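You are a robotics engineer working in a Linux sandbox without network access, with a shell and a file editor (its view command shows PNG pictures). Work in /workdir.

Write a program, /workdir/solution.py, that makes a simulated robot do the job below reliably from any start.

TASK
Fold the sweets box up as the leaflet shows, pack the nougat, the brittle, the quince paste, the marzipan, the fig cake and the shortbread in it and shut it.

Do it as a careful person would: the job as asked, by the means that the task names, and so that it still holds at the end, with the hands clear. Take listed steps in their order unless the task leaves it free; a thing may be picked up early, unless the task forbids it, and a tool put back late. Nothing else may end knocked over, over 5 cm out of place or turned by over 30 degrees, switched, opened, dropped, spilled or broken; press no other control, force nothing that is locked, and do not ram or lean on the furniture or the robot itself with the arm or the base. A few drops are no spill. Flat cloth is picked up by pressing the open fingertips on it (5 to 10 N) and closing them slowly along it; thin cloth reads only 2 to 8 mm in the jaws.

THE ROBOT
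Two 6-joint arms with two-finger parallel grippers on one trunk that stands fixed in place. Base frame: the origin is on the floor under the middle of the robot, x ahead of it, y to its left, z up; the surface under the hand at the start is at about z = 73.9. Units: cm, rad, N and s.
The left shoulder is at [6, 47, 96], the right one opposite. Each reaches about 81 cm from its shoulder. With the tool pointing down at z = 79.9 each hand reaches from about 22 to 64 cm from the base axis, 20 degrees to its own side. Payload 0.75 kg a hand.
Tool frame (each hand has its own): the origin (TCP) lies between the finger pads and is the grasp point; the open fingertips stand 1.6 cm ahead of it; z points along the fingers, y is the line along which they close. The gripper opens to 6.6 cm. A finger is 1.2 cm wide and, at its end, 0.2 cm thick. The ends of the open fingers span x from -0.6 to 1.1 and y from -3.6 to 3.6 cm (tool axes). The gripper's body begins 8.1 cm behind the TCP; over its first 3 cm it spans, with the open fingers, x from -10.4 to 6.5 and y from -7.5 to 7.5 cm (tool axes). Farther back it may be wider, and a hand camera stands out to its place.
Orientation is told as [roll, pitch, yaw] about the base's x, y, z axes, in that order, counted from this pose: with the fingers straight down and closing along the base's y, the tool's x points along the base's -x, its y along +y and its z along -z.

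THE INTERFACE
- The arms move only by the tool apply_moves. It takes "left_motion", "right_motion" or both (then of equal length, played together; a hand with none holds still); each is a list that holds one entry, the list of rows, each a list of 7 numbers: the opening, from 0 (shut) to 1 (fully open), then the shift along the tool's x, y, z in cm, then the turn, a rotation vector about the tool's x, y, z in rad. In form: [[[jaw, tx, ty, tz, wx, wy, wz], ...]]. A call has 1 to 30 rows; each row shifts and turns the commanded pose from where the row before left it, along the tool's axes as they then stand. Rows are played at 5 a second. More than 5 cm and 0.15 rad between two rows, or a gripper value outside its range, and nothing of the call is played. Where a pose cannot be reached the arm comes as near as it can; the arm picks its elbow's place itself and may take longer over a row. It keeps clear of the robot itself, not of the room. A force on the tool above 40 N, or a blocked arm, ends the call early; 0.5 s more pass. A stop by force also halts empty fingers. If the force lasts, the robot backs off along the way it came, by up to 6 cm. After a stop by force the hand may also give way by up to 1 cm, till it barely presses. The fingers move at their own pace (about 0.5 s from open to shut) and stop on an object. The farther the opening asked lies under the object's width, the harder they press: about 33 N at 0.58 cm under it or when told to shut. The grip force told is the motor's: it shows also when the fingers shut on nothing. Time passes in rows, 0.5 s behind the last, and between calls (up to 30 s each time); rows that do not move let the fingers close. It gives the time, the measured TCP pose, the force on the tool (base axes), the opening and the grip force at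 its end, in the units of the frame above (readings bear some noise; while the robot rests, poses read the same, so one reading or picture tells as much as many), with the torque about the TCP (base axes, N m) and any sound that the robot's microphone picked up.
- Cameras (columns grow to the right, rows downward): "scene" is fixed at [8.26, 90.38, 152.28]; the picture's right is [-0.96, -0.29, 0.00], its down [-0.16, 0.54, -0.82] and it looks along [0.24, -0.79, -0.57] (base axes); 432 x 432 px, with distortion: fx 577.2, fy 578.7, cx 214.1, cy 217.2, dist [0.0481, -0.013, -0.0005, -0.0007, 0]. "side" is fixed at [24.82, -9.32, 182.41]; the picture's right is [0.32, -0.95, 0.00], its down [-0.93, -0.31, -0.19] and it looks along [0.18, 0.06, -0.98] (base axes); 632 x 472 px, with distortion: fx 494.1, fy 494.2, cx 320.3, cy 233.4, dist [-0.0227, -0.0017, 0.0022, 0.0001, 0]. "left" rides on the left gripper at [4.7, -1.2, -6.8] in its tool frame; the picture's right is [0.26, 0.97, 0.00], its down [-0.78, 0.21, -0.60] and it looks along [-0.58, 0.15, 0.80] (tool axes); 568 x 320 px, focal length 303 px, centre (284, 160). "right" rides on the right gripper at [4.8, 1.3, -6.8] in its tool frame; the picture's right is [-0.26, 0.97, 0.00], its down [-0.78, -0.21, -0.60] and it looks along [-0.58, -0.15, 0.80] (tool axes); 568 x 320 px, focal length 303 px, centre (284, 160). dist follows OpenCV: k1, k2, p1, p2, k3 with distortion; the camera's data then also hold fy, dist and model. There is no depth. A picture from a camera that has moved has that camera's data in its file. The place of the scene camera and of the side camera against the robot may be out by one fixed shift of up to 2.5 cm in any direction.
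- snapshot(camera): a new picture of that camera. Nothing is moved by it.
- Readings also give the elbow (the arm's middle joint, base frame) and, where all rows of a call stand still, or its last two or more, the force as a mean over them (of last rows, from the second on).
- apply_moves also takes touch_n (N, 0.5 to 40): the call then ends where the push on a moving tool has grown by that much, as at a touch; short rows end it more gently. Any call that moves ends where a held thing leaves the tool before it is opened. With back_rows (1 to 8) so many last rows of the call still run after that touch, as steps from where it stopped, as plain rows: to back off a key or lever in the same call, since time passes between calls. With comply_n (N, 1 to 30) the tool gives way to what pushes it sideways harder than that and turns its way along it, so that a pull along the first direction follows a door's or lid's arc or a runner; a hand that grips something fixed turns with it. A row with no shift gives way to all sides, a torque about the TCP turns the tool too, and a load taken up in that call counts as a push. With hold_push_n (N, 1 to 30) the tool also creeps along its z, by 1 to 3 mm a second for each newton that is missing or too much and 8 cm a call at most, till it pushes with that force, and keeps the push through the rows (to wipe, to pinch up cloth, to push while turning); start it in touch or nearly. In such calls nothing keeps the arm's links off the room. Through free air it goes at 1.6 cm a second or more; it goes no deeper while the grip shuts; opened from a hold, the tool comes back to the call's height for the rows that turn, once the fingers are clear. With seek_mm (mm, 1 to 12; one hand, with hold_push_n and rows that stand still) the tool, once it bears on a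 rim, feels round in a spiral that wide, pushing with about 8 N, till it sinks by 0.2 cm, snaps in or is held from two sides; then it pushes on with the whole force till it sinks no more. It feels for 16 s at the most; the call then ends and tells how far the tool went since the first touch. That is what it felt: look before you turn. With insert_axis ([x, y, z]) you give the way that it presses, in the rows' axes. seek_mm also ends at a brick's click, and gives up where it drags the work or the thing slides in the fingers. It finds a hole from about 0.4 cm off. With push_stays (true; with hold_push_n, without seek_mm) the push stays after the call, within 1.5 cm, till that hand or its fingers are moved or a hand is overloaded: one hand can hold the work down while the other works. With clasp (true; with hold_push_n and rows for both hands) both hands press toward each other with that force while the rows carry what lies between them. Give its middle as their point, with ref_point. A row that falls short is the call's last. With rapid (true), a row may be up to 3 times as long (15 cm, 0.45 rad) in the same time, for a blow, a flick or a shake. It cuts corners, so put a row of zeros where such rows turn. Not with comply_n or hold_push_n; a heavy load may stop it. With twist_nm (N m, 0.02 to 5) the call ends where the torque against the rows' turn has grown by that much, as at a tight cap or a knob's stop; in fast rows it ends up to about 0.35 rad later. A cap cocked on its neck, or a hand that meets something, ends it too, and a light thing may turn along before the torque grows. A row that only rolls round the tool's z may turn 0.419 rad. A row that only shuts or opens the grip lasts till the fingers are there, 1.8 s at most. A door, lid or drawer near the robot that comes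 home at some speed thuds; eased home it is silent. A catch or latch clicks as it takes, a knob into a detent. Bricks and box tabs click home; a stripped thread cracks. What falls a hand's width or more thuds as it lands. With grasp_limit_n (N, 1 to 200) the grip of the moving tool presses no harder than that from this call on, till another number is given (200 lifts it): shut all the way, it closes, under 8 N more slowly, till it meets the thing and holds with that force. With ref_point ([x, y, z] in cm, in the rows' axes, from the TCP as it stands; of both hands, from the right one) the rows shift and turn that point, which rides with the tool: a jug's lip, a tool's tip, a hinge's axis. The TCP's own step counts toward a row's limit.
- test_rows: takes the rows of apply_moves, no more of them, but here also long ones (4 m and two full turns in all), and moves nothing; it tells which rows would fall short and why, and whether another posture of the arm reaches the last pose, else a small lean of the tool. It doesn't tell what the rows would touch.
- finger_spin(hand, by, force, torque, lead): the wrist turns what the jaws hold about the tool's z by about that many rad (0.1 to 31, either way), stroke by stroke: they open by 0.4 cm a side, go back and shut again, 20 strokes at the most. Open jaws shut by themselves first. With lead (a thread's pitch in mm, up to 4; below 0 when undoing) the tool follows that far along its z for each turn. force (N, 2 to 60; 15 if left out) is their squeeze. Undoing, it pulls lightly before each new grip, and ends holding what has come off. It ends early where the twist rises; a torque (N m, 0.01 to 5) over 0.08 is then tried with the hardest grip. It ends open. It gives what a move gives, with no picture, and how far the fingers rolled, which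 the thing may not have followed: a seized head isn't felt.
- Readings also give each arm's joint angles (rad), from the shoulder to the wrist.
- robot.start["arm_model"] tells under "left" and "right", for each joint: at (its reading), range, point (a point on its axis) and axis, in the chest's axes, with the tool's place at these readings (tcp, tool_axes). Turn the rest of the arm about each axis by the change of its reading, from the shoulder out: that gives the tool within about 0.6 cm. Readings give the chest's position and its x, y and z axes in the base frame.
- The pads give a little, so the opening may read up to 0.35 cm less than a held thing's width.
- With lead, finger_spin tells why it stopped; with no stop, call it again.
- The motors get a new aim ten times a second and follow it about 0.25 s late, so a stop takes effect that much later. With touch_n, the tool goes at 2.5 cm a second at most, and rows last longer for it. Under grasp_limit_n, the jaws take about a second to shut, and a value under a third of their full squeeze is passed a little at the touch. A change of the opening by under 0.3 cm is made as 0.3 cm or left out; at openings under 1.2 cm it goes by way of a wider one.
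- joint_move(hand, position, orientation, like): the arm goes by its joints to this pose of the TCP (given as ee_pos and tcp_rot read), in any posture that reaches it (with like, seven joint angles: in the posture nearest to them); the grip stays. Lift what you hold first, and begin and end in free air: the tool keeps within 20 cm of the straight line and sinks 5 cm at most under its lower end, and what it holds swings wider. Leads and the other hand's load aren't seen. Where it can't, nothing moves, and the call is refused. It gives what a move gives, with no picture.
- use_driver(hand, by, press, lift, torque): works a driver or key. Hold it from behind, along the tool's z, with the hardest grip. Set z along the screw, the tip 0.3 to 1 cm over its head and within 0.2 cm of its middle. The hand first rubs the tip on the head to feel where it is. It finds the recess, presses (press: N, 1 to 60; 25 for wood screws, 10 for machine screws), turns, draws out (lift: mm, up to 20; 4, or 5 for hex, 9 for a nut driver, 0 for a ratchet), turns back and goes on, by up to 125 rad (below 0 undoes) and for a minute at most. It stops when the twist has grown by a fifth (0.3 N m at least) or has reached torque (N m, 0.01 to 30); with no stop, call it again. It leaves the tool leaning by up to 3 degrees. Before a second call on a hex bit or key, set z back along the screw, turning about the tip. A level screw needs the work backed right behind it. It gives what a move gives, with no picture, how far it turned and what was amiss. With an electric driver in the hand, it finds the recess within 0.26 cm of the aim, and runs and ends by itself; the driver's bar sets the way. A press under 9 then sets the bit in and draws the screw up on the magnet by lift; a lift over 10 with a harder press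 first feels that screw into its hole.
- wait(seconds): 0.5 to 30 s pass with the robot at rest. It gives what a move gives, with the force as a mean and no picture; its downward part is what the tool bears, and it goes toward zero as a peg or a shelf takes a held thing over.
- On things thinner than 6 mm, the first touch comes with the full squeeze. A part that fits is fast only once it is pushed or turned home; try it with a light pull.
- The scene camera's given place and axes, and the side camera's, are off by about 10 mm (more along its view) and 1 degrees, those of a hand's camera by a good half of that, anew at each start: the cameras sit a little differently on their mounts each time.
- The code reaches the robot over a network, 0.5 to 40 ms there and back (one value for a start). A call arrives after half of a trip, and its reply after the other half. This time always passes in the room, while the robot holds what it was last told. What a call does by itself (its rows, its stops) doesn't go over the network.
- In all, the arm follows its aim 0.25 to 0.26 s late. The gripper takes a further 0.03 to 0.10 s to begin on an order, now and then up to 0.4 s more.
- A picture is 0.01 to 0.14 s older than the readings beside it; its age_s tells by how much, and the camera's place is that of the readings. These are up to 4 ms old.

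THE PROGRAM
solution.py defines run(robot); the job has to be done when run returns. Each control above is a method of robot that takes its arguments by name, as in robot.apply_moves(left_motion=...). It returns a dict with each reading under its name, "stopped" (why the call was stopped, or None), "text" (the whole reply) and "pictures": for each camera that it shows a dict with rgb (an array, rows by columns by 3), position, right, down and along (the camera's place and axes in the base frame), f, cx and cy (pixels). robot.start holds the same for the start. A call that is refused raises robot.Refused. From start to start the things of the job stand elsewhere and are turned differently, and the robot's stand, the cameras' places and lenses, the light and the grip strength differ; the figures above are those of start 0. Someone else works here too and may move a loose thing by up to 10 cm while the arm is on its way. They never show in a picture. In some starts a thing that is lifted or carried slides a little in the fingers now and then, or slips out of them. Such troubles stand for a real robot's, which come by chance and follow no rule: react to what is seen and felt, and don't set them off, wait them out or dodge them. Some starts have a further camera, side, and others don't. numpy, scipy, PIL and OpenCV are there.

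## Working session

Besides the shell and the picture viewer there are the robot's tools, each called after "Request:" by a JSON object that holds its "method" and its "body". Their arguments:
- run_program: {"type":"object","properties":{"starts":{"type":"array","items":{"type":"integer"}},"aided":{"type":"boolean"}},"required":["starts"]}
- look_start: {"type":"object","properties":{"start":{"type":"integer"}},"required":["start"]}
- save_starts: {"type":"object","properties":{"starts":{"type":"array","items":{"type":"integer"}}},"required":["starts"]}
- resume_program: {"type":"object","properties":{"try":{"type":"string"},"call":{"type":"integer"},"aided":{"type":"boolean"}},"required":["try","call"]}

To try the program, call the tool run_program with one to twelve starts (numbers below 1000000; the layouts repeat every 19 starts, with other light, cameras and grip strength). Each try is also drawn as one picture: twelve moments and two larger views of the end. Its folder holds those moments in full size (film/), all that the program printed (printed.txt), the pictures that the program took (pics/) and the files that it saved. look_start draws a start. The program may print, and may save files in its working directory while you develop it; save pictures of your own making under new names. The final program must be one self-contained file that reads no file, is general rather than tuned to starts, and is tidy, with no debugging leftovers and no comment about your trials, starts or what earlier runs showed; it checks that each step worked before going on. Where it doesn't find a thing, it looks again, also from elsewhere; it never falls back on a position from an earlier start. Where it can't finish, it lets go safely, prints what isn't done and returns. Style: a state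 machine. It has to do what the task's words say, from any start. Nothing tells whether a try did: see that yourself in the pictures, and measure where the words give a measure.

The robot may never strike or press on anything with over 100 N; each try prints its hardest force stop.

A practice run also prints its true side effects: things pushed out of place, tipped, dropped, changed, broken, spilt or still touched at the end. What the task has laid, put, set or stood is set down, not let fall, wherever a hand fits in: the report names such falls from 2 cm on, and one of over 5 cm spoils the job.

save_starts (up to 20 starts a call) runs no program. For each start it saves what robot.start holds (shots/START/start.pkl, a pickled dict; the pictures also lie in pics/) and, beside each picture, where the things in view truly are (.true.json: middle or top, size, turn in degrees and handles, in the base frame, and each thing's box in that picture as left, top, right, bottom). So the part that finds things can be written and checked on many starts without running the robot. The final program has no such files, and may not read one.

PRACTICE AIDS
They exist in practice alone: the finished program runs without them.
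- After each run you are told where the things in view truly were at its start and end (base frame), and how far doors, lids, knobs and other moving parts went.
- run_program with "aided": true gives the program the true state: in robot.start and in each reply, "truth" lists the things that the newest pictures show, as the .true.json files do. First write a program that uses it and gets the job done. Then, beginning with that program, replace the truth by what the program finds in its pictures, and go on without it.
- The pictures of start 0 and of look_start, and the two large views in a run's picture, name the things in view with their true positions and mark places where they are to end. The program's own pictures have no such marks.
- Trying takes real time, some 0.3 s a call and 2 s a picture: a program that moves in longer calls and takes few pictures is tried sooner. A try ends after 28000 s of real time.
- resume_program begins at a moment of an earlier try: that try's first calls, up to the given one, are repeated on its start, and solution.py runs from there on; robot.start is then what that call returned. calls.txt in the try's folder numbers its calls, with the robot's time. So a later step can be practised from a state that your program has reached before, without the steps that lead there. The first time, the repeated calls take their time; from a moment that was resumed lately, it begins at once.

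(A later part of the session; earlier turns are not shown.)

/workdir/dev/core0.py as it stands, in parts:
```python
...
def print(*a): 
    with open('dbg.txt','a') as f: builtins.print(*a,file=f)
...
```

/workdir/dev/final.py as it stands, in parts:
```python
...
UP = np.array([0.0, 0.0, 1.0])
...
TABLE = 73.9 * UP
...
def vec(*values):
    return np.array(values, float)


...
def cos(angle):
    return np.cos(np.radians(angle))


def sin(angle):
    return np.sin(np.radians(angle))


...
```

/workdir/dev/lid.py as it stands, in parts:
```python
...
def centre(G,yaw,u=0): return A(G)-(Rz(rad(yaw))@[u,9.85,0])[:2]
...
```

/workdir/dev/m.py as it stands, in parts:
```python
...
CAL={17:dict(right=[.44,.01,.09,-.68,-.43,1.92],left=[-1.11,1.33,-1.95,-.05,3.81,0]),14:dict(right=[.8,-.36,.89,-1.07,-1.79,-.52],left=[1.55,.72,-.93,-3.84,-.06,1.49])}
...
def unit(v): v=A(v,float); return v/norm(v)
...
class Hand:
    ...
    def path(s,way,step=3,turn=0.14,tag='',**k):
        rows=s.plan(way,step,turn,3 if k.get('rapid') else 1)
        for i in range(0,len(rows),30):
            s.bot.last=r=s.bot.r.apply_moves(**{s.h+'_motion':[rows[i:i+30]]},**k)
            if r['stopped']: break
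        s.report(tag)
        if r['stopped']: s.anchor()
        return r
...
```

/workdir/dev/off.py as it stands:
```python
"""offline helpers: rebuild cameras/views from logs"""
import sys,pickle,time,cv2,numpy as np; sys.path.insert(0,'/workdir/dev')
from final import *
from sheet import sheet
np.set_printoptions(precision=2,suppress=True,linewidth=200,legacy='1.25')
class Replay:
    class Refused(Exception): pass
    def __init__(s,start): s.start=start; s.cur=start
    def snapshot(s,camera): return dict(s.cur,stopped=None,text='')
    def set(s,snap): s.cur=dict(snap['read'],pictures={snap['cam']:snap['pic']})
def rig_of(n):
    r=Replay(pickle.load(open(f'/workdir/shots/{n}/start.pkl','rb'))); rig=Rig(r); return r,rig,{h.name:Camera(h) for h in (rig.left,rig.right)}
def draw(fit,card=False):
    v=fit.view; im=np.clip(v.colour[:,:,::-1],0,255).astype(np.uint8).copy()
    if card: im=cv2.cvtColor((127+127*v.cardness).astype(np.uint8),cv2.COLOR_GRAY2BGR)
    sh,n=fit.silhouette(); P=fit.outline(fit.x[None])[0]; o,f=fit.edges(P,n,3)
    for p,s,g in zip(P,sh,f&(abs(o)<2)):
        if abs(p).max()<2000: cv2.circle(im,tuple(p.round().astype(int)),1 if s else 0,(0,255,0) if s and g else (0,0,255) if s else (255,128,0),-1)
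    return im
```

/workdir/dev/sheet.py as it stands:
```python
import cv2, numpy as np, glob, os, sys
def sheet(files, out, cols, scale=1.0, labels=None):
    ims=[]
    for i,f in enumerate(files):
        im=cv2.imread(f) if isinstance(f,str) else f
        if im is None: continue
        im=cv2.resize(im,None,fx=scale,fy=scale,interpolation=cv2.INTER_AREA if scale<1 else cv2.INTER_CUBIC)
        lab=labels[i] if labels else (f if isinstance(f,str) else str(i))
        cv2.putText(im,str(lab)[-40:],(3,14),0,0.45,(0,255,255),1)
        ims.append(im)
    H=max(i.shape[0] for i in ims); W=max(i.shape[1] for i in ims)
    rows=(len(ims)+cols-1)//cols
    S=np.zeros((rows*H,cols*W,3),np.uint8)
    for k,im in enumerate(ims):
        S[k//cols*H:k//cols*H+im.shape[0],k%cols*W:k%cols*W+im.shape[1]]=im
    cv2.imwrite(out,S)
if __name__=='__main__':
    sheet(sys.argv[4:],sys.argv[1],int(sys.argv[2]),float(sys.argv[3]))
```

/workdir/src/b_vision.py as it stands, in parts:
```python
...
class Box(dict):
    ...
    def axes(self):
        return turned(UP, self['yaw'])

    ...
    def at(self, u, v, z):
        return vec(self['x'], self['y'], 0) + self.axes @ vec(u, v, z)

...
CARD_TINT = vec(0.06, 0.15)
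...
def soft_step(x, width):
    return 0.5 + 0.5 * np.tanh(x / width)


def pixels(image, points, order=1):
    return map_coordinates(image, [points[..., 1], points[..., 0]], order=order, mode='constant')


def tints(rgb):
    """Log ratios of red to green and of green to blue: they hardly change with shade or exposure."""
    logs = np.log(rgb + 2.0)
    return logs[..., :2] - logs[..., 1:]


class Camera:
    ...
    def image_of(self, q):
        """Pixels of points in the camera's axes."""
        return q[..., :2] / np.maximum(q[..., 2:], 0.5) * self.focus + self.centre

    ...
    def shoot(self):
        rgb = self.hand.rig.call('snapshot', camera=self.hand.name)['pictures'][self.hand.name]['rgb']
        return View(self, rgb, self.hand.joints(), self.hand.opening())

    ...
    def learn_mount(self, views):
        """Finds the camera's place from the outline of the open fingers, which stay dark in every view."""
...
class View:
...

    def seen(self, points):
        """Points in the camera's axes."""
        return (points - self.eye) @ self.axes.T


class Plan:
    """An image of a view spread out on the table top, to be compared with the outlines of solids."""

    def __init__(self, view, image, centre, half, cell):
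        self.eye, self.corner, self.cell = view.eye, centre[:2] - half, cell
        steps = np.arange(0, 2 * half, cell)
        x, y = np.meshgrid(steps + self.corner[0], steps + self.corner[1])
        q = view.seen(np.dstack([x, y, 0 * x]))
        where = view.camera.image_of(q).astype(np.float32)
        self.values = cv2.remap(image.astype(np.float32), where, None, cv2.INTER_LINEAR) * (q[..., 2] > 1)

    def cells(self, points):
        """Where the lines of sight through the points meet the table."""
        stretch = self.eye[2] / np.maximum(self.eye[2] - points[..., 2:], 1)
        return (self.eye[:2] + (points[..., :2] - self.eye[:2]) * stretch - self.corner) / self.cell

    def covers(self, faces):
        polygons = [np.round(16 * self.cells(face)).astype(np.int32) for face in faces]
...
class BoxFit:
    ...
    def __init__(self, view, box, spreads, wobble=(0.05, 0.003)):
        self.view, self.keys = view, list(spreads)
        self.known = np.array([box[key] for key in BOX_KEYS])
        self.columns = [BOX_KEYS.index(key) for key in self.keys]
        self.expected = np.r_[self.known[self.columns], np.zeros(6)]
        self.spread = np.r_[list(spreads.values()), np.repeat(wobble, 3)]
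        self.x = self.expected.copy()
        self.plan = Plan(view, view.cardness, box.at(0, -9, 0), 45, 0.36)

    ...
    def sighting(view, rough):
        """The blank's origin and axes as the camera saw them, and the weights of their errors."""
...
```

```bash
cd /workdir; python3 - <<'E'
import re
s=open('src/b_vision.py').read()
old=s[s.index("    def seen(self, points):"):s.index("    def cells(self, points):")]
new='''    def seen(self, points):
        """Points in the camera's axes."""
        return (points - self.eye) @ self.axes.T

    def spread_out(self, image, centre, half, cell):
        """An image of this view as it lies on a level square round the centre."""
        steps = np.arange(-half, half, cell)
        x, y = np.meshgrid(steps, steps)
        q = self.seen(centre + np.dstack([x, y, 0 * x]))
        where = self.camera.image_of(q).astype(np.float32)
        where[q[..., 2] < 1] = -1
        return cv2.remap(image.astype(np.float32), where, None, cv2.INTER_LINEAR)


class Plan:
    """The cardness of a view spread out on the table top, to be compared with the outlines of solids."""

    def __init__(self, view, centre, half=45, cell=0.36):
        self.eye, self.corner, self.cell = view.eye, centre[:2] - half, cell
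        self.values = view.spread_out(view.cardness, centre, half, cell)

'''
s=s.replace(old,new).replace("Plan(view, view.cardness, box.at(0, -9, 0), 45, 0.36)","Plan(view, box.at(0, -9, 0))")
s+='''

# -------------------------------------------------------------------------------------------------- the sweets

Sweet = namedtuple('Sweet', 'length width tint slot')
Sighting = namedtuple('Sighting', 'p yaw score')
SWEET_HEIGHT = 1.85
SWEETS = {'nougat': Sweet(9, 3.8, (0.15, 0.9), (-4.9, -3.8)),
          'brittle': Sweet(8.5, 3, (0.74, 0.12), (-0.15, -3.8)),
          'quince paste': Sweet(6, 4.2, (0.63, 0.53), (4.8, -2.9)),
          'marzipan': Sweet(6.2, 3.6, (-0.22, 0.42), (0, 4.6)),
          'fig cake': Sweet(5.2, 4.4, (0.34, -0.26), (5.2, 4.2)),
          'shortbread': Sweet(5, 4, (-0.3, -0.35), (-5.2, 4.4))}


def find_sweet(view, sweet, centre, half):
    """Looks round the centre, on its level, for a pale label within a border of the sweet's colour.

    The score is 1 for a perfect match in full view.
    """
    found, tint = tints(view.colour) - view.camera.grey, np.array(sweet.tint)
    along = (found - CARD_TINT) @ unit(tint - CARD_TINT) / norm(tint - CARD_TINT)
    aside = norm(found - CARD_TINT - np.clip(along, 0, 1.4)[..., None] * (tint - CARD_TINT), axis=2)
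    lit = view.free * soft_step(view.colour.max(2) / np.percentile(view.colour.max(2), 95) - 0.25, 0.06)
    pale = soft_step(0.15 - norm(found - CARD_TINT, axis=2), 0.04) * lit
    own = soft_step(along - 0.55, 0.15) * soft_step(0.1 + 0.12 * along - aside, 0.04) * lit
    clues = np.dstack([pale - own, own - pale])

    def best(centre, half, cell, yaws):
        steps = np.arange(-int(5.5 / cell), int(5.5 / cell) + 1) * cell
        (x, y), half = np.meshgrid(steps, steps), half + steps[-1]
        image, sightings = view.spread_out(clues, centre + SWEET_HEIGHT * UP, half, cell), []
        for yaw in yaws:
            beyond = np.maximum(np.abs(x * cos(yaw) + y * sin(yaw)) - 0.41 * sweet.length,
                                np.abs(y * cos(yaw) - x * sin(yaw)) - 0.385 * sweet.width)
            label = np.clip(0.5 - beyond / cell, 0, 1)
            border = np.clip(0.5 - (beyond - 0.4) / cell, 0, 1) - label
            inner, outer = (cv2.matchTemplate(image[..., i], (part / part.sum()).astype(np.float32), cv2.TM_CCORR)
                            for i, part in enumerate((label, border)))
            _, score, _, place = cv2.minMaxLoc(np.minimum(inner, outer) / 2 + (inner + outer) / 4)
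            sightings.append(Sighting(centre + (vec(*place, 0) * cell - (half - steps[-1]) * vec(1, 1, 0)), yaw, score))
        return max(sightings, key=lambda sighting: sighting.score)

    rough = best(centre, half, 0.25, np.arange(0, 180, 8))
    return best(rough.p, 0.8, 0.08, rough.yaw + np.arange(-9, 10, 1.5))
'''
open('src/b_vision.py','w').write(s)
E
cat dev/build.sh; dev/build.sh; cat > /tmp/t2.py <<'E'
import sys; sys.path.insert(0,'/workdir/dev')
from off import *
import m
L=pickle.load(open('/workdir/runs/090_start17/log.pkl','rb'))
r,rig,cams=rig_of(17); cam=cams['left']; rig.left.offsets=np.radians(m.CAL[17]['left'])
print(pickle.load(open('/workdir/dev/mounts.pkl','rb')).keys(), cam.grey)
for i,s in enumerate(L['snaps']):
    if s['cam']!='left': continue
    r.set(s); v=cam.shoot(); out=[]
    for n,sw in SWEETS.items():
        t=s['truth'].get(n)
        if not t or t['centre'][2]>75.4: continue
        c=np.array(t['centre'])-TABLE; c[2]=round(c[2]-.92,1); t0=time.time(); f=find_sweet(v,sw,c+[2,-3,0],10)
        y=np.radians(t['yaw']); P=c+SWEET_HEIGHT*UP+np.array([(a*np.cos(y)-b*np.sin(y),a*np.sin(y)+b*np.cos(y),0) for a in np.linspace(-.4,.4,9)*sw.length for b in (-.46*sw.width,.46*sw.width)])
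        px=cam.image_of(v.seen(P)); ok=pixels(v.free,px,0)>0; T=tints(v.colour)-cam.grey
        tt=np.median([pixels(T[...,k],px[ok]) for k in (0,1)],axis=1) if ok.sum()>3 else None
        out.append(f"{n[:4]} e{(f.p-c)[:2].round(1)} {(f.yaw-t['yaw']+90)%180-90:.0f} s{f.score:.2f} vis{ok.mean():.1f} {tt}")
    print(i,' | '.join(out))
print(time.time()-t0)
E
python3 /tmp/t2.py
```

```text
#!/bin/bash
cd /workdir; cat src/[a-z]_*.py > dev/final.py; python3 -m py_compile dev/final.py
dict_keys(['005_start17right', '005_start17left', '005_start14right', '005_start14left', '005_start1right', '005_start1left']) [-0.01 -0.05]
12 brit e[ 0.6 -2.1] 4 s0.35 vis0.4 [0.12 0.14] | quin e[ 1.2 -1. ] 0 s0.13 vis0.5 [0.2  0.16] | marz e[  5.8 -12.8] 65 s0.05 vis0.0 None | fig  e[-3.3 -0.7] -8 s0.22 vis0.6 [0.11 0.08] | shor e[-1.9 -1. ] -2 s0.36 vis1.0 [ 0.13 -0.18]
13 brit e[ -8.8 -13.8] 15 s0.00 vis0.0 None | quin e[ -8.8 -13.8] -5 s0.00 vis0.0 None | marz e[ -8.8 -13.8] 21 s0.00 vis0.0 None | fig  e[ -8.8 -13.8] -29 s0.00 vis0.0 None | shor e[ -8.8 -13.8] -45 s0.00 vis0.0 None
14 noug e[ 0.3 -0.9] 1 s0.27 vis0.2 [0.23 0.87] | brit e[ -8.8 -13.8] 15 s0.00 vis0.0 None | quin e[ -8.8 -13.8] -5 s0.00 vis0.0 None | marz e[ -8.8 -13.8] 21 s0.00 vis0.0 None | fig  e[ -8.8 -13.8] -29 s0.00 vis0.0 None | shor e[ -8.8 -13.8] -45 s0.00 vis0.0 None
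15 noug e[ -8.8 -13.8] 63 s0.00 vis0.0 None | quin e[9.1 1.7] -26 s0.12 vis0.0 None | marz e[-0.5 -1.2] 8 s0.16 vis0.3 [0.06 0.12] | fig  e[-8.3  2.2] -34 s0.31 vis1.0 [0.1  0.08] | shor e[-0.6  0.2] -67 s0.34 vis0.8 [ 0.05 -0.12]
16 noug e[ 0.3 -0.2] 1 s0.36 vis0.6 [0.22 0.69] | quin e[ -8.8 -13.8] -5 s0.00 vis0.0 None | marz e[ -8.8 -13.8] 21 s0.00 vis0.0 None | fig  e[ -8.8 -13.8] -29 s0.00 vis0.0 None | shor e[ -8.8 -13.8] -45 s0.00 vis0.0 None
17 noug e[ 0.6 -0.6] -2 s0.09 vis0.1 None | brit e[ 0.2 -0.8] 1 s0.31 vis0.4 [0.59 0.14] | quin e[ -8.8 -13.8] -5 s0.00 vis0.0 None | marz e[ -8.8 -13.8] 21 s0.00 vis0.0 None | fig  e[ -8.8 -13.8] -29 s0.00 vis0.0 None | shor e[ -8.8 -13.8] -45 s0.00 vis0.0 None
18 noug e[ -8.8 -13.8] 63 s0.00 vis0.0 None | brit e[ -8.8 -13.8] 63 s0.00 vis0.0 None | marz e[ 0.7 -1.3] -2 s0.23 vis0.4 [0.03 0.11] | fig  e[-0.5 -0.5] -6 s0.10 vis1.0 [0.1  0.06] | shor e[-7.3 -5.6] 71 s0.01 vis0.9 [0.04 0.1 ]
19 noug e[ 0.9 -0.4] 2 s0.31 vis0.3 [0.05 0.13] | brit e[ 0.7 -0.8] 4 s0.30 vis0.7 [0.29 0.14] | marz e[ -8.8 -13.8] 21 s0.00 vis0.0 None | fig  e[ -8.8 -13.8] -29 s0.00 vis0.0 None | shor e[ -8.8 -13.8] -45 s0.00 vis0.0 None
20 noug e[ 4.  -3.3] 80 s0.06 vis0.0 None | brit e[ 0.8 -1.6] 2 s0.29 vis0.2 None | quin e[ 0.8 -1.8] 1 s0.32 vis0.1 None | marz e[ -8.8 -13.8] 21 s0.00 vis0.0 None | fig  e[ -8.8 -13.8] -29 s0.00 vis0.0 None | shor e[ -8.8 -13.8] -45 s0.00 vis0.0 None
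21 noug e[ -8.8 -13.8] 63 s0.00 vis0.0 None | brit e[ -8.8 -13.8] 63 s0.00 vis0.0 None | quin e[ -8.8 -13.8] 63 s0.00 vis0.0 None | fig  e[-1.5  1.7] -54 s0.14 vis0.6 [0.15 0.1 ] | shor e[-2.9  2.1] 41 s0.00 vis0.0 None
22 noug e[-4.   7.2] -78 s0.08 vis0.0 None | brit e[2.  4.7] 2 s0.11 vis1.0 [0.11 0.16] | quin e[-0.9  0.6] -1 s0.32 vis0.5 [0.04 0.11] | fig  e[10.5 -4.6] 83 s0.00 vis0.0 None | shor e[ 5.2 -0.6] 27 s0.00 vis0.0 None
23 noug e[4.2 1.2] -20 s0.07 vis0.2 [0.22 0.87] | brit e[-0.4  0.6] -1 s0.59 vis1.0 [0.25 0.16] | quin e[-0.5  0. ] -1 s0.46 vis0.5 [0.1  0.12] | marz e[-0.2 -0.4] 2 s0.54 vis0.8 [0.07 0.21] | fig  e[ 3.  -0.8] -29 s0.00 vis0.0 None | shor e[-5.  -2.6] -57 s0.00 vis0.0 None
24 noug e[ -8.8 -13.8] 63 s0.00 vis0.0 None | brit e[ -8.8 -13.8] 63 s0.00 vis0.0 None | quin e[ -8.8 -13.8] 63 s0.00 vis0.0 None | marz e[ -8.8 -13.8] 63 s0.00 vis0.0 None | shor e[ 8.  -4.5] 74 s0.04 vis0.0 None
25 noug e[-2.2  7.2] -90 s0.05 vis0.0 None | brit e[-1.8  7.4] -1 s0.08 vis0.2 None | quin e[-0.4  0.8] -0 s0.26 vis1.0 [0.21 0.36] | marz e[-0.9 -0.6] -89 s0.21 vis0.6 [-0.08  0.42] | shor e[-1.5 -2.6] -57 s0.00 vis0.0 None
26 noug e[-2.2  2. ] 88 s0.17 vis0.3 [0.1  0.23] | brit e[0.  0.8] -1 s0.14 vis0.3 [0.32 0.16] | quin e[-0.1  0.1] -0 s0.71 vis1.0 [0.51 0.4 ] | marz e[ 0.3 -0.2] 1 s0.35 vis0.4 [-0.25  0.43] | fig  e[-0.1 -0.4] -0 s0.45 vis0.5 [0.06 0.05] | shor e[-8.2 -7.5] -18 s0.00 vis0.0 None
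27 noug e[ -8.8 -13.8] 63 s0.00 vis0.0 None | brit e[ -8.8 -13.8] 63 s0.00 vis0.0 None | quin e[ -8.8 -13.8] 63 s0.00 vis0.0 None | marz e[ -8.8 -13.8] 62 s0.00 vis0.0 None | fig  e[ -8.8 -13.8] -27 s0.00 vis0.0 None
28 noug e[-0.8  0.8] -1 s0.28 vis1.0 [0.2 0.4] | brit e[-1.2  0.8] -1 s0.33 vis0.6 [0.05 0.14] | quin e[-3.3  6.3] 86 s0.15 vis0.0 None | marz e[-0.7 -1.1] 1 s0.27 vis0.6 [0.12 0.11] | fig  e[-0.9 -1.1] -2 s0.27 vis0.3 [0.06 0.12]
29 noug e[-0.1 -0.3] -1 s0.74 vis1.0 [0.22 0.63] | brit e[-0.5 -0.2] -1 s0.50 vis0.8 [0.05 0.12] | quin e[-7.2  4.4] -2 s0.16 vis0.2 None | marz e[-0.2 -0.9] -2 s0.71 vis0.9 [0.06 0.12] | fig  e[-0.5 -1. ] -0 s0.64 vis1.0 [0.07 0.13] | shor e[ 0.  -0.7] 1 s0.55 vis0.7 [0.01 0.06]
0.0745851993560791
```

```bash
cd /workdir; cat /tmp/t1.py | head -30; cat > /tmp/t2.py <<'E'
import sys; sys.path.insert(0,'/workdir/dev')
from off import *
import m
ims=[]
for run,n0,idx in (('005_start17',17,None),('005_start14',14,None),('090_start17',17,(12,14,16,19,26,29))):
  C=pickle.load(open(f'/workdir/runs/005_start{n0}/log.pkl','rb')); L=pickle.load(open(f'/workdir/runs/{run}/log.pkl','rb'))
  r,rig,cams=rig_of(n0); cam=cams['left']; rig.left.offsets=np.radians(m.CAL[n0]['left'])
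  vs=[]
  for s in C['snaps']:
    if s['cam']=='left': r.set(s); vs.append(cam.shoot())
  cam.learn_mount(vs)
  for i,s in enumerate(L['snaps']):
    if s['cam']!='left' or idx and i not in idx: continue
    r.set(s); v=cam.shoot(); out=[]; im=np.clip(v.colour[:,:,::-1],0,255).astype(np.uint8).copy()
    TT=s['truth'] if isinstance(s['truth'],dict) else {t['name']:t for t in s['truth']}
    for n,sw in SWEETS.items():
        t=TT.get(n)
        if not t or t['centre'][2]>75.4: continue
        c=np.array(t['centre'])-TABLE; c[2]=round(c[2]-.92,1); t0=time.time(); f=find_sweet(v,sw,c+[2,-3,0],10)
        y=np.radians(f.yaw); P=f.p+SWEET_HEIGHT*UP+np.array([(a*np.cos(y)-b*np.sin(y),a*np.sin(y)+b*np.cos(y),0) for a in np.linspace(-.4,.4,9)*sw.length for b in (-.45*sw.width,.45*sw.width)])
        px=cam.image_of(v.seen(P)); ok=pixels(v.free,px,0)>0; T=tints(v.colour)-cam.grey
        if ok.mean()<.25 and f.score<.2: continue
        for p in px: cv2.circle(im,tuple(p.round().astype(int)),1,(0,0,0),-1)
        tt=np.median([pixels(T[...,k],px[ok]) for k in (0,1)],axis=1) if ok.sum()>3 else None
        out.append(f"{n[:4]} e{(f.p-c)[:2].round(1)} {(f.yaw-t['yaw']+90)%180-90:.0f} s{f.score:.2f} v{ok.mean():.1f} {tt}")
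    if out: print(run,i,' | '.join(out)); ims.append(im)
cv2.imwrite('/workdir/view/a.png',np.vstack([np.hstack((ims+[0*ims[0]]*3)[k:k+3]) for k in range(0,min(len(ims),12),3)]))
E
python3 /tmp/t2.py
```

```text
import sys; sys.path.insert(0,'/workdir/dev')
from off import *
M=pickle.load(open('/workdir/dev/mounts.pkl','rb')); ims=[]
for n in (17,14,1):
    r,rig,C=rig_of(n); L=pickle.load(open(f'/workdir/runs/005_start{n}/log.pkl','rb'))['snaps']; V=[]
    T={k:t for s in L for k,t in s['truth'].items()}['sweets box']
    for s in L[6:28:3]+L[34:40]:
        r.set(s); V.append(C[s['cam']].shoot())
    t=time.time()
    for h,c in C.items():
        vs=[v for v in V if v.camera is c]; g=c.card.copy(); c.learn_card(vs); c.learn_mount(vs); print(h,'grey',c.grey,'card',g,c.card,'mount',c.place+TIP,M[f'005_start{n}{h}'][0])
    V[0].refresh(); box=Box(x=42,y=-19); box.update(BoxFit(V[0],box,dict(x=7,y=7,yaw=25)).by_area(300).values()); print(box.pose,time.time()-t)
    print(calibrate(V,box),box.pose,T['centre'],T['yaw']%360-180,time.time()-t)
    for h,c in C.items(): print(h,np.degrees(c.hand.offsets),c.place+TIP)
    for v in V[::7]:
        v.refresh(); f=BoxFit(v,box,{}).by_edges((3,)); ims+=[draw(f,True)]
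sheet(ims,'/workdir/view/a.png',2,1)
005_start17 34 noug e[11.1 -1.2] -23 s0.01 v0.4 [0.32 0.28] | brit e[ 10.2 -12.5] 26 s0.04 v0.4 [0.31 0.27] | quin e[7.5 0.4] 40 s0.17 v1.0 [0.21 0.11] | marz e[  6.7 -11.9] 65 s0.15 v1.0 [-0.31 -0.33] | fig  e[-2.6 -0.5] 1 s0.39 v0.5 [ 0.35 -0.25] | shor e[-1.7 -0.8] -0 s0.53 v1.0 [-0.01 -0.07]
005_start17 35 noug e[12.5 -5.2] -4 s0.05 v0.3 [0.34 0.32] | quin e[ 3.2 -4.2] 2 s0.12 v0.4 [0.35 0.33] | shor e[-6.6 -6. ] -40 s0.07 v0.4 [0.34 0.31]
005_start17 37 noug e[-0.6 -6.4] 0 s0.00 v0.5 [0.35 0.36] | quin e[-8.3 -5. ] 17 s0.01 v0.3 [0.33 0.36]
005_start17 38 noug e[1.5 0. ] 2 s0.59 v0.9 [0.23 0.77] | brit e[ 11.  -11.8] 20 s0.15 v0.6 [0.67 0.54] | quin e[0.7 0.1] 0 s0.44 v0.5 [0.64 0.51] | marz e[ -1.  -13.3] 23 s0.13 v0.5 [0.61 0.49] | shor e[-8.8 -1.9] -31 s0.05 v0.5 [0.41 0.37]
005_start17 39 noug e[-0.2 -1.8] 0 s0.66 v1.0 [0.24 0.8 ] | brit e[-0.8 -2.8] -2 s0.51 v0.7 [0.94 0.15] | quin e[ 5.9 -0.8] 33 s0.11 v0.5 [-0.14 -0.27] | marz e[  4.6 -12.8] -24 s0.10 v0.3 [-0.35 -0.36] | fig  e[-8.1 -2.1] 20 s0.00 v0.3 [-0.23 -0.28] | shor e[-2.2 -1.8] -2 s0.41 v0.5 [-0.14 -0.26]
005_start17 40 noug e[-0.8 -2. ] 0 s0.36 v0.4 [0.23 0.95] | brit e[ -1.2 -13.3] 41 s0.11 v0.5 [0.25 0.8 ] | quin e[-6.8 -2.2] -2 s0.17 v0.9 [0.32 0.3 ] | marz e[ -3.9 -12.5] -56 s0.02 v0.4 [0.4  0.34]
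005_start17 41 noug e[11.4 -0.7] 2 s0.08 v0.6 [0.33 0.31] | brit e[ 10.2 -11.5] 50 s0.11 v0.5 [0.35 0.33] | quin e[-0.7  0.6] 0 s0.44 v0.5 [0.67 0.55] | marz e[ -1.8 -13.1] 39 s0.13 v0.5 [0.39 0.36] | fig  e[-2.2  0.5] -1 s0.67 v0.9 [ 0.31 -0.14] | shor e[-1.5  0.2] 0 s0.60 v1.0 [-0.09 -0.23]
005_start17 42 noug e[10.7 -3.4] -17 s0.04 v0.3 [0.66 0.49] | brit e[  9.7 -13.8] 50 s0.05 v0.3 [0.4  0.35] | quin e[-2.  -1.7] 0 s0.23 v0.5 [0.7  0.62]
005_start17 43 noug e[ 9.4 -2. ] -8 s0.14 v0.8 [0.65 0.5 ] | brit e[  8.3 -11.3] -71 s0.03 v1.0 [0.32 0.27] | quin e[ 0.1 -1.2] 2 s0.75 v1.0 [0.65 0.49] | marz e[ 3.3 -4.9] 83 s0.16 v0.8 [0.22 0.24] | fig  e[-1.2 -5.4] -9 s0.05 v0.7 [0.27 0.21] | shor e[-1.3 -2. ] 2 s0.19 v0.5 [-0.27 -0.34]
005_start17 44 noug e[11.3 -1.7] -18 s0.01 v0.4 [0.31 0.28] | brit e[ 11.  -10.6] -73 s0.04 v0.5 [0.31 0.28] | quin e[7.5 0.6] 43 s0.14 v1.0 [0.26 0.18] | marz e[  6.2 -12.6] 65 s0.16 v1.0 [-0.32 -0.34] | fig  e[-2.2 -0.8] -1 s0.34 v0.8 [ 0.34 -0.21] | shor e[-1.5 -0.8] 0 s0.58 v1.0 [-0.08 -0.21]
005_start17 45 quin e[11.1 -0.5] 4 s0.02 v0.5 [0.34 0.33] | fig  e[-0.2 -3.2] -10 s0.03 v0.7 [0.31 0.26] | shor e[ 7.7 -5.2] -34 s0.00 v0.5 [0.3  0.26]
005_start17 46 noug e[1.2 0.9] 3 s0.60 v0.6 [0.24 0.84] | brit e[ 0.2 -9.7] 29 s0.11 v1.0 [0.18 0.56] | quin e[-0.1  0.9] 1 s0.69 v1.0 [0.59 0.43] | marz e[ -1.3 -12.2] 26 s0.18 v1.0 [0.67 0.55] | fig  e[-1.8  0.9] 0 s0.72 v1.0 [ 0.33 -0.19] | shor e[-1.   0.8] 1 s0.62 v0.8 [-0.21 -0.29]
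005_start17 47 noug e[ 8.5 -2.7] -10 s0.17 v0.9 [0.33 0.34] | brit e[  2.9 -10.3] -68 s0.06 v0.5 [0.34 0.38] | quin e[ 0.  -2.1] 2 s0.43 v0.9 [0.55 0.32] | marz e[  6.9 -13.6] 72 s0.11 v0.5 [-0.28 -0.3 ] | fig  e[-2.3 -2. ] 1 s0.61 v1.0 [ 0.27 -0.06] | shor e[-1.6 -2.2] 1 s0.40 v0.5 [-0.29 -0.32]
005_start14 34 noug e[12.   3.6] 30 s0.00 v0.3 [0.32 0.35] | brit e[12.5 -9.4] 44 s0.05 v0.7 [0.41 0.38] | quin e[ 0.1 -0.3] -0 s0.37 v0.5 [0.69 0.61] | marz e[ 4.9 -8.1] -0 s0.10 v0.5 [0.67 0.56] | fig  e[-4.6 -7.6] 4 s0.10 v0.5 [0.32 0.3 ]
005_start14 35 noug e[12.  -6.9] 14 s0.02 v0.7 [0.33 0.31] | brit e[  5.3 -13.6] 11 s0.04 v0.7 [0.32 0.31] | quin e[-8.8 -5.4] -8 s0.10 v0.8 [0.33 0.32] | marz e[ -6.8 -12.2] -33 s0.01 v0.3 [0.33 0.32] | fig  e[ -1.3 -12.1] -84 s0.00 v0.9 [0.3  0.28]
005_start14 37 noug e[ -7.4 -12.3] 12 s0.05 v0.5 [0.04 0.11] | quin e[ 1.8 -4.7] -8 s0.01 v0.5 [0.31 0.3 ]
005_start14 38 noug e[-0.2 -0.2] 0 s0.48 v0.5 [0.22 0.82] | brit e[-7.3 -7.6] -0 s0.15 v0.5 [0.22 0.88] | quin e[  2.9 -10.9] -49 s0.01 v0.5 [0.26 0.24]
005_start14 39 noug e[ 0.2 -0.3] -0 s0.22 v0.3 [0.23 0.91] | brit e[-8.6 -5.4] 80 s0.07 v0.4 [0.23 0.84] | quin e[-3.2 -0.2] -73 s0.05 v0.5 [0.4  0.36] | marz e[-2.2 -6.5] -76 s0.00 v0.4 [0.31 0.29]
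005_start14 40 noug e[ 0.3 -0.6] 8 s0.24 v0.3 [0.23 0.99] | brit e[-6.3 -8.2] 44 s0.07 v0.3 [0.25 0.67] | quin e[-3.3 -5.4] -75 s0.01 v0.4 [0.3  0.28]
005_start14 41 noug e[ -7.7 -11.2] 32 s0.04 v0.4 [0.02 0.03] | brit e[ 8.6 -4.2] 31 s0.00 v0.4 [0.3  0.26] | quin e[-0.1 -0.4] -0 s0.88 v1.0 [0.69 0.61] | marz e[ 5.1 -8.4] 1 s0.08 v1.0 [0.5  0.43] | fig  e[-4.  -7.8] 14 s0.09 v1.0 [0.63 0.5 ]
005_start14 42 brit e[  0.6 -10.7] 80 s0.00 v0.3 [0.31 0.32]
005_start14 43 noug e[7.  6.3] -0 s0.09 v0.5 [0.92 0.11] | brit e[ 0.3 -0.6] 0 s0.47 v0.6 [0.96 0.12] | quin e[-5.9  7.5] 46 s0.07 v0.5 [-0.22  0.35] | marz e[ 0.2 -0.6] 1 s0.44 v0.6 [-0.15  0.39]
005_start14 44 quin e[-8.8 -5.4] -12 s0.06 v0.9 [0.3  0.27] | fig  e[  5.3 -13.3] -78 s0.02 v0.5 [0.29 0.28]
005_start14 45 noug e[-0.2 -0.3] 0 s0.62 v0.6 [0.21 0.8 ] | brit e[-7.1 -7.7] 15 s0.07 v0.5 [0.22 0.36] | quin e[-0.2 -0.3] -0 s0.89 v1.0 [0.67 0.59] | marz e[ 5.  -8.3] 2 s0.08 v1.0 [0.5  0.42] | fig  e[-4.6 -7.9] 14 s0.09 v1.0 [0.64 0.54]
005_start14 46 noug e[9.1 5.6] 2 s0.05 v0.6 [0.33 0.22] | brit e[-0.1 -0.7] 1 s0.26 v0.3 [0.93 0.15] | quin e[3.3 6.2] 73 s0.07 v0.7 [ 0.35 -0.28] | marz e[-0.1 -0.7] 1 s0.85 v1.0 [-0.25  0.42] | fig  e[-0.3 -0.6] -0 s0.51 v0.7 [ 0.31 -0.12] | shor e[ -2.5 -10.2] -36 s0.12 v0.7 [ 0.31 -0.14]
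005_start14 47 brit e[-8.7 -5.8] 80 s0.06 v0.5 [0.24 0.89] | quin e[-8.   0.5] -65 s0.01 v0.5 [0.32 0.3 ]
090_start17 12 brit e[-0.7 -3.5] 7 s0.25 v0.9 [0.24 0.12] | quin e[-3.7 -1.5] 28 s0.09 v0.5 [0.24 0.49] | marz e[  1.4 -13.2] 65 s0.02 v0.7 [-0.24 -0.28] | fig  e[-8.7 -0.7] -9 s0.19 v0.5 [ 0.27 -0.2 ] | shor e[-6.1 -0.8] -30 s0.30 v0.9 [-0.05 -0.29]
090_start17 14 noug e[-0.2  0.8] -2 s0.19 v0.3 [0.23 0.84]
090_start17 16 noug e[0.2 3. ] 0 s0.21 v0.4 [0.24 0.76]
090_start17 19 noug e[1.7 3.6] -1 s0.24 v0.3 [0.25 0.91] | brit e[-2.   3.2] -20 s0.10 v0.4 [0.23 0.41]
090_start17 26 noug e[1.6 2.1] -0 s0.22 v0.7 [0.2 0.5] | brit e[-0.1  3. ] -1 s0.25 v0.8 [0.63 0.12] | quin e[-0.2  2.2] -1 s0.40 v1.0 [0.35 0.34] | marz e[-0.3 -0.2] 88 s0.29 v0.5 [-0.2   0.46] | fig  e[-0.2  1.3] 89 s0.36 v0.6 [ 0.35 -0.27]
090_start17 29 noug e[-0.7  1.8] -1 s0.43 v1.0 [0.2  0.51] | brit e[-1.2  1.9] -2 s0.36 v0.9 [0.53 0.11] | quin e[-1.7  0.6] 1 s0.27 v0.7 [0.12 0.06] | marz e[-1.   0.3] 1 s0.41 v0.9 [-0.11  0.34] | fig  e[-1.2  0.2] -0 s0.33 v1.0 [0.11 0.11] | shor e[-0.4  0.7] 1 s0.39 v0.8 [-0.31 -0.29]
```

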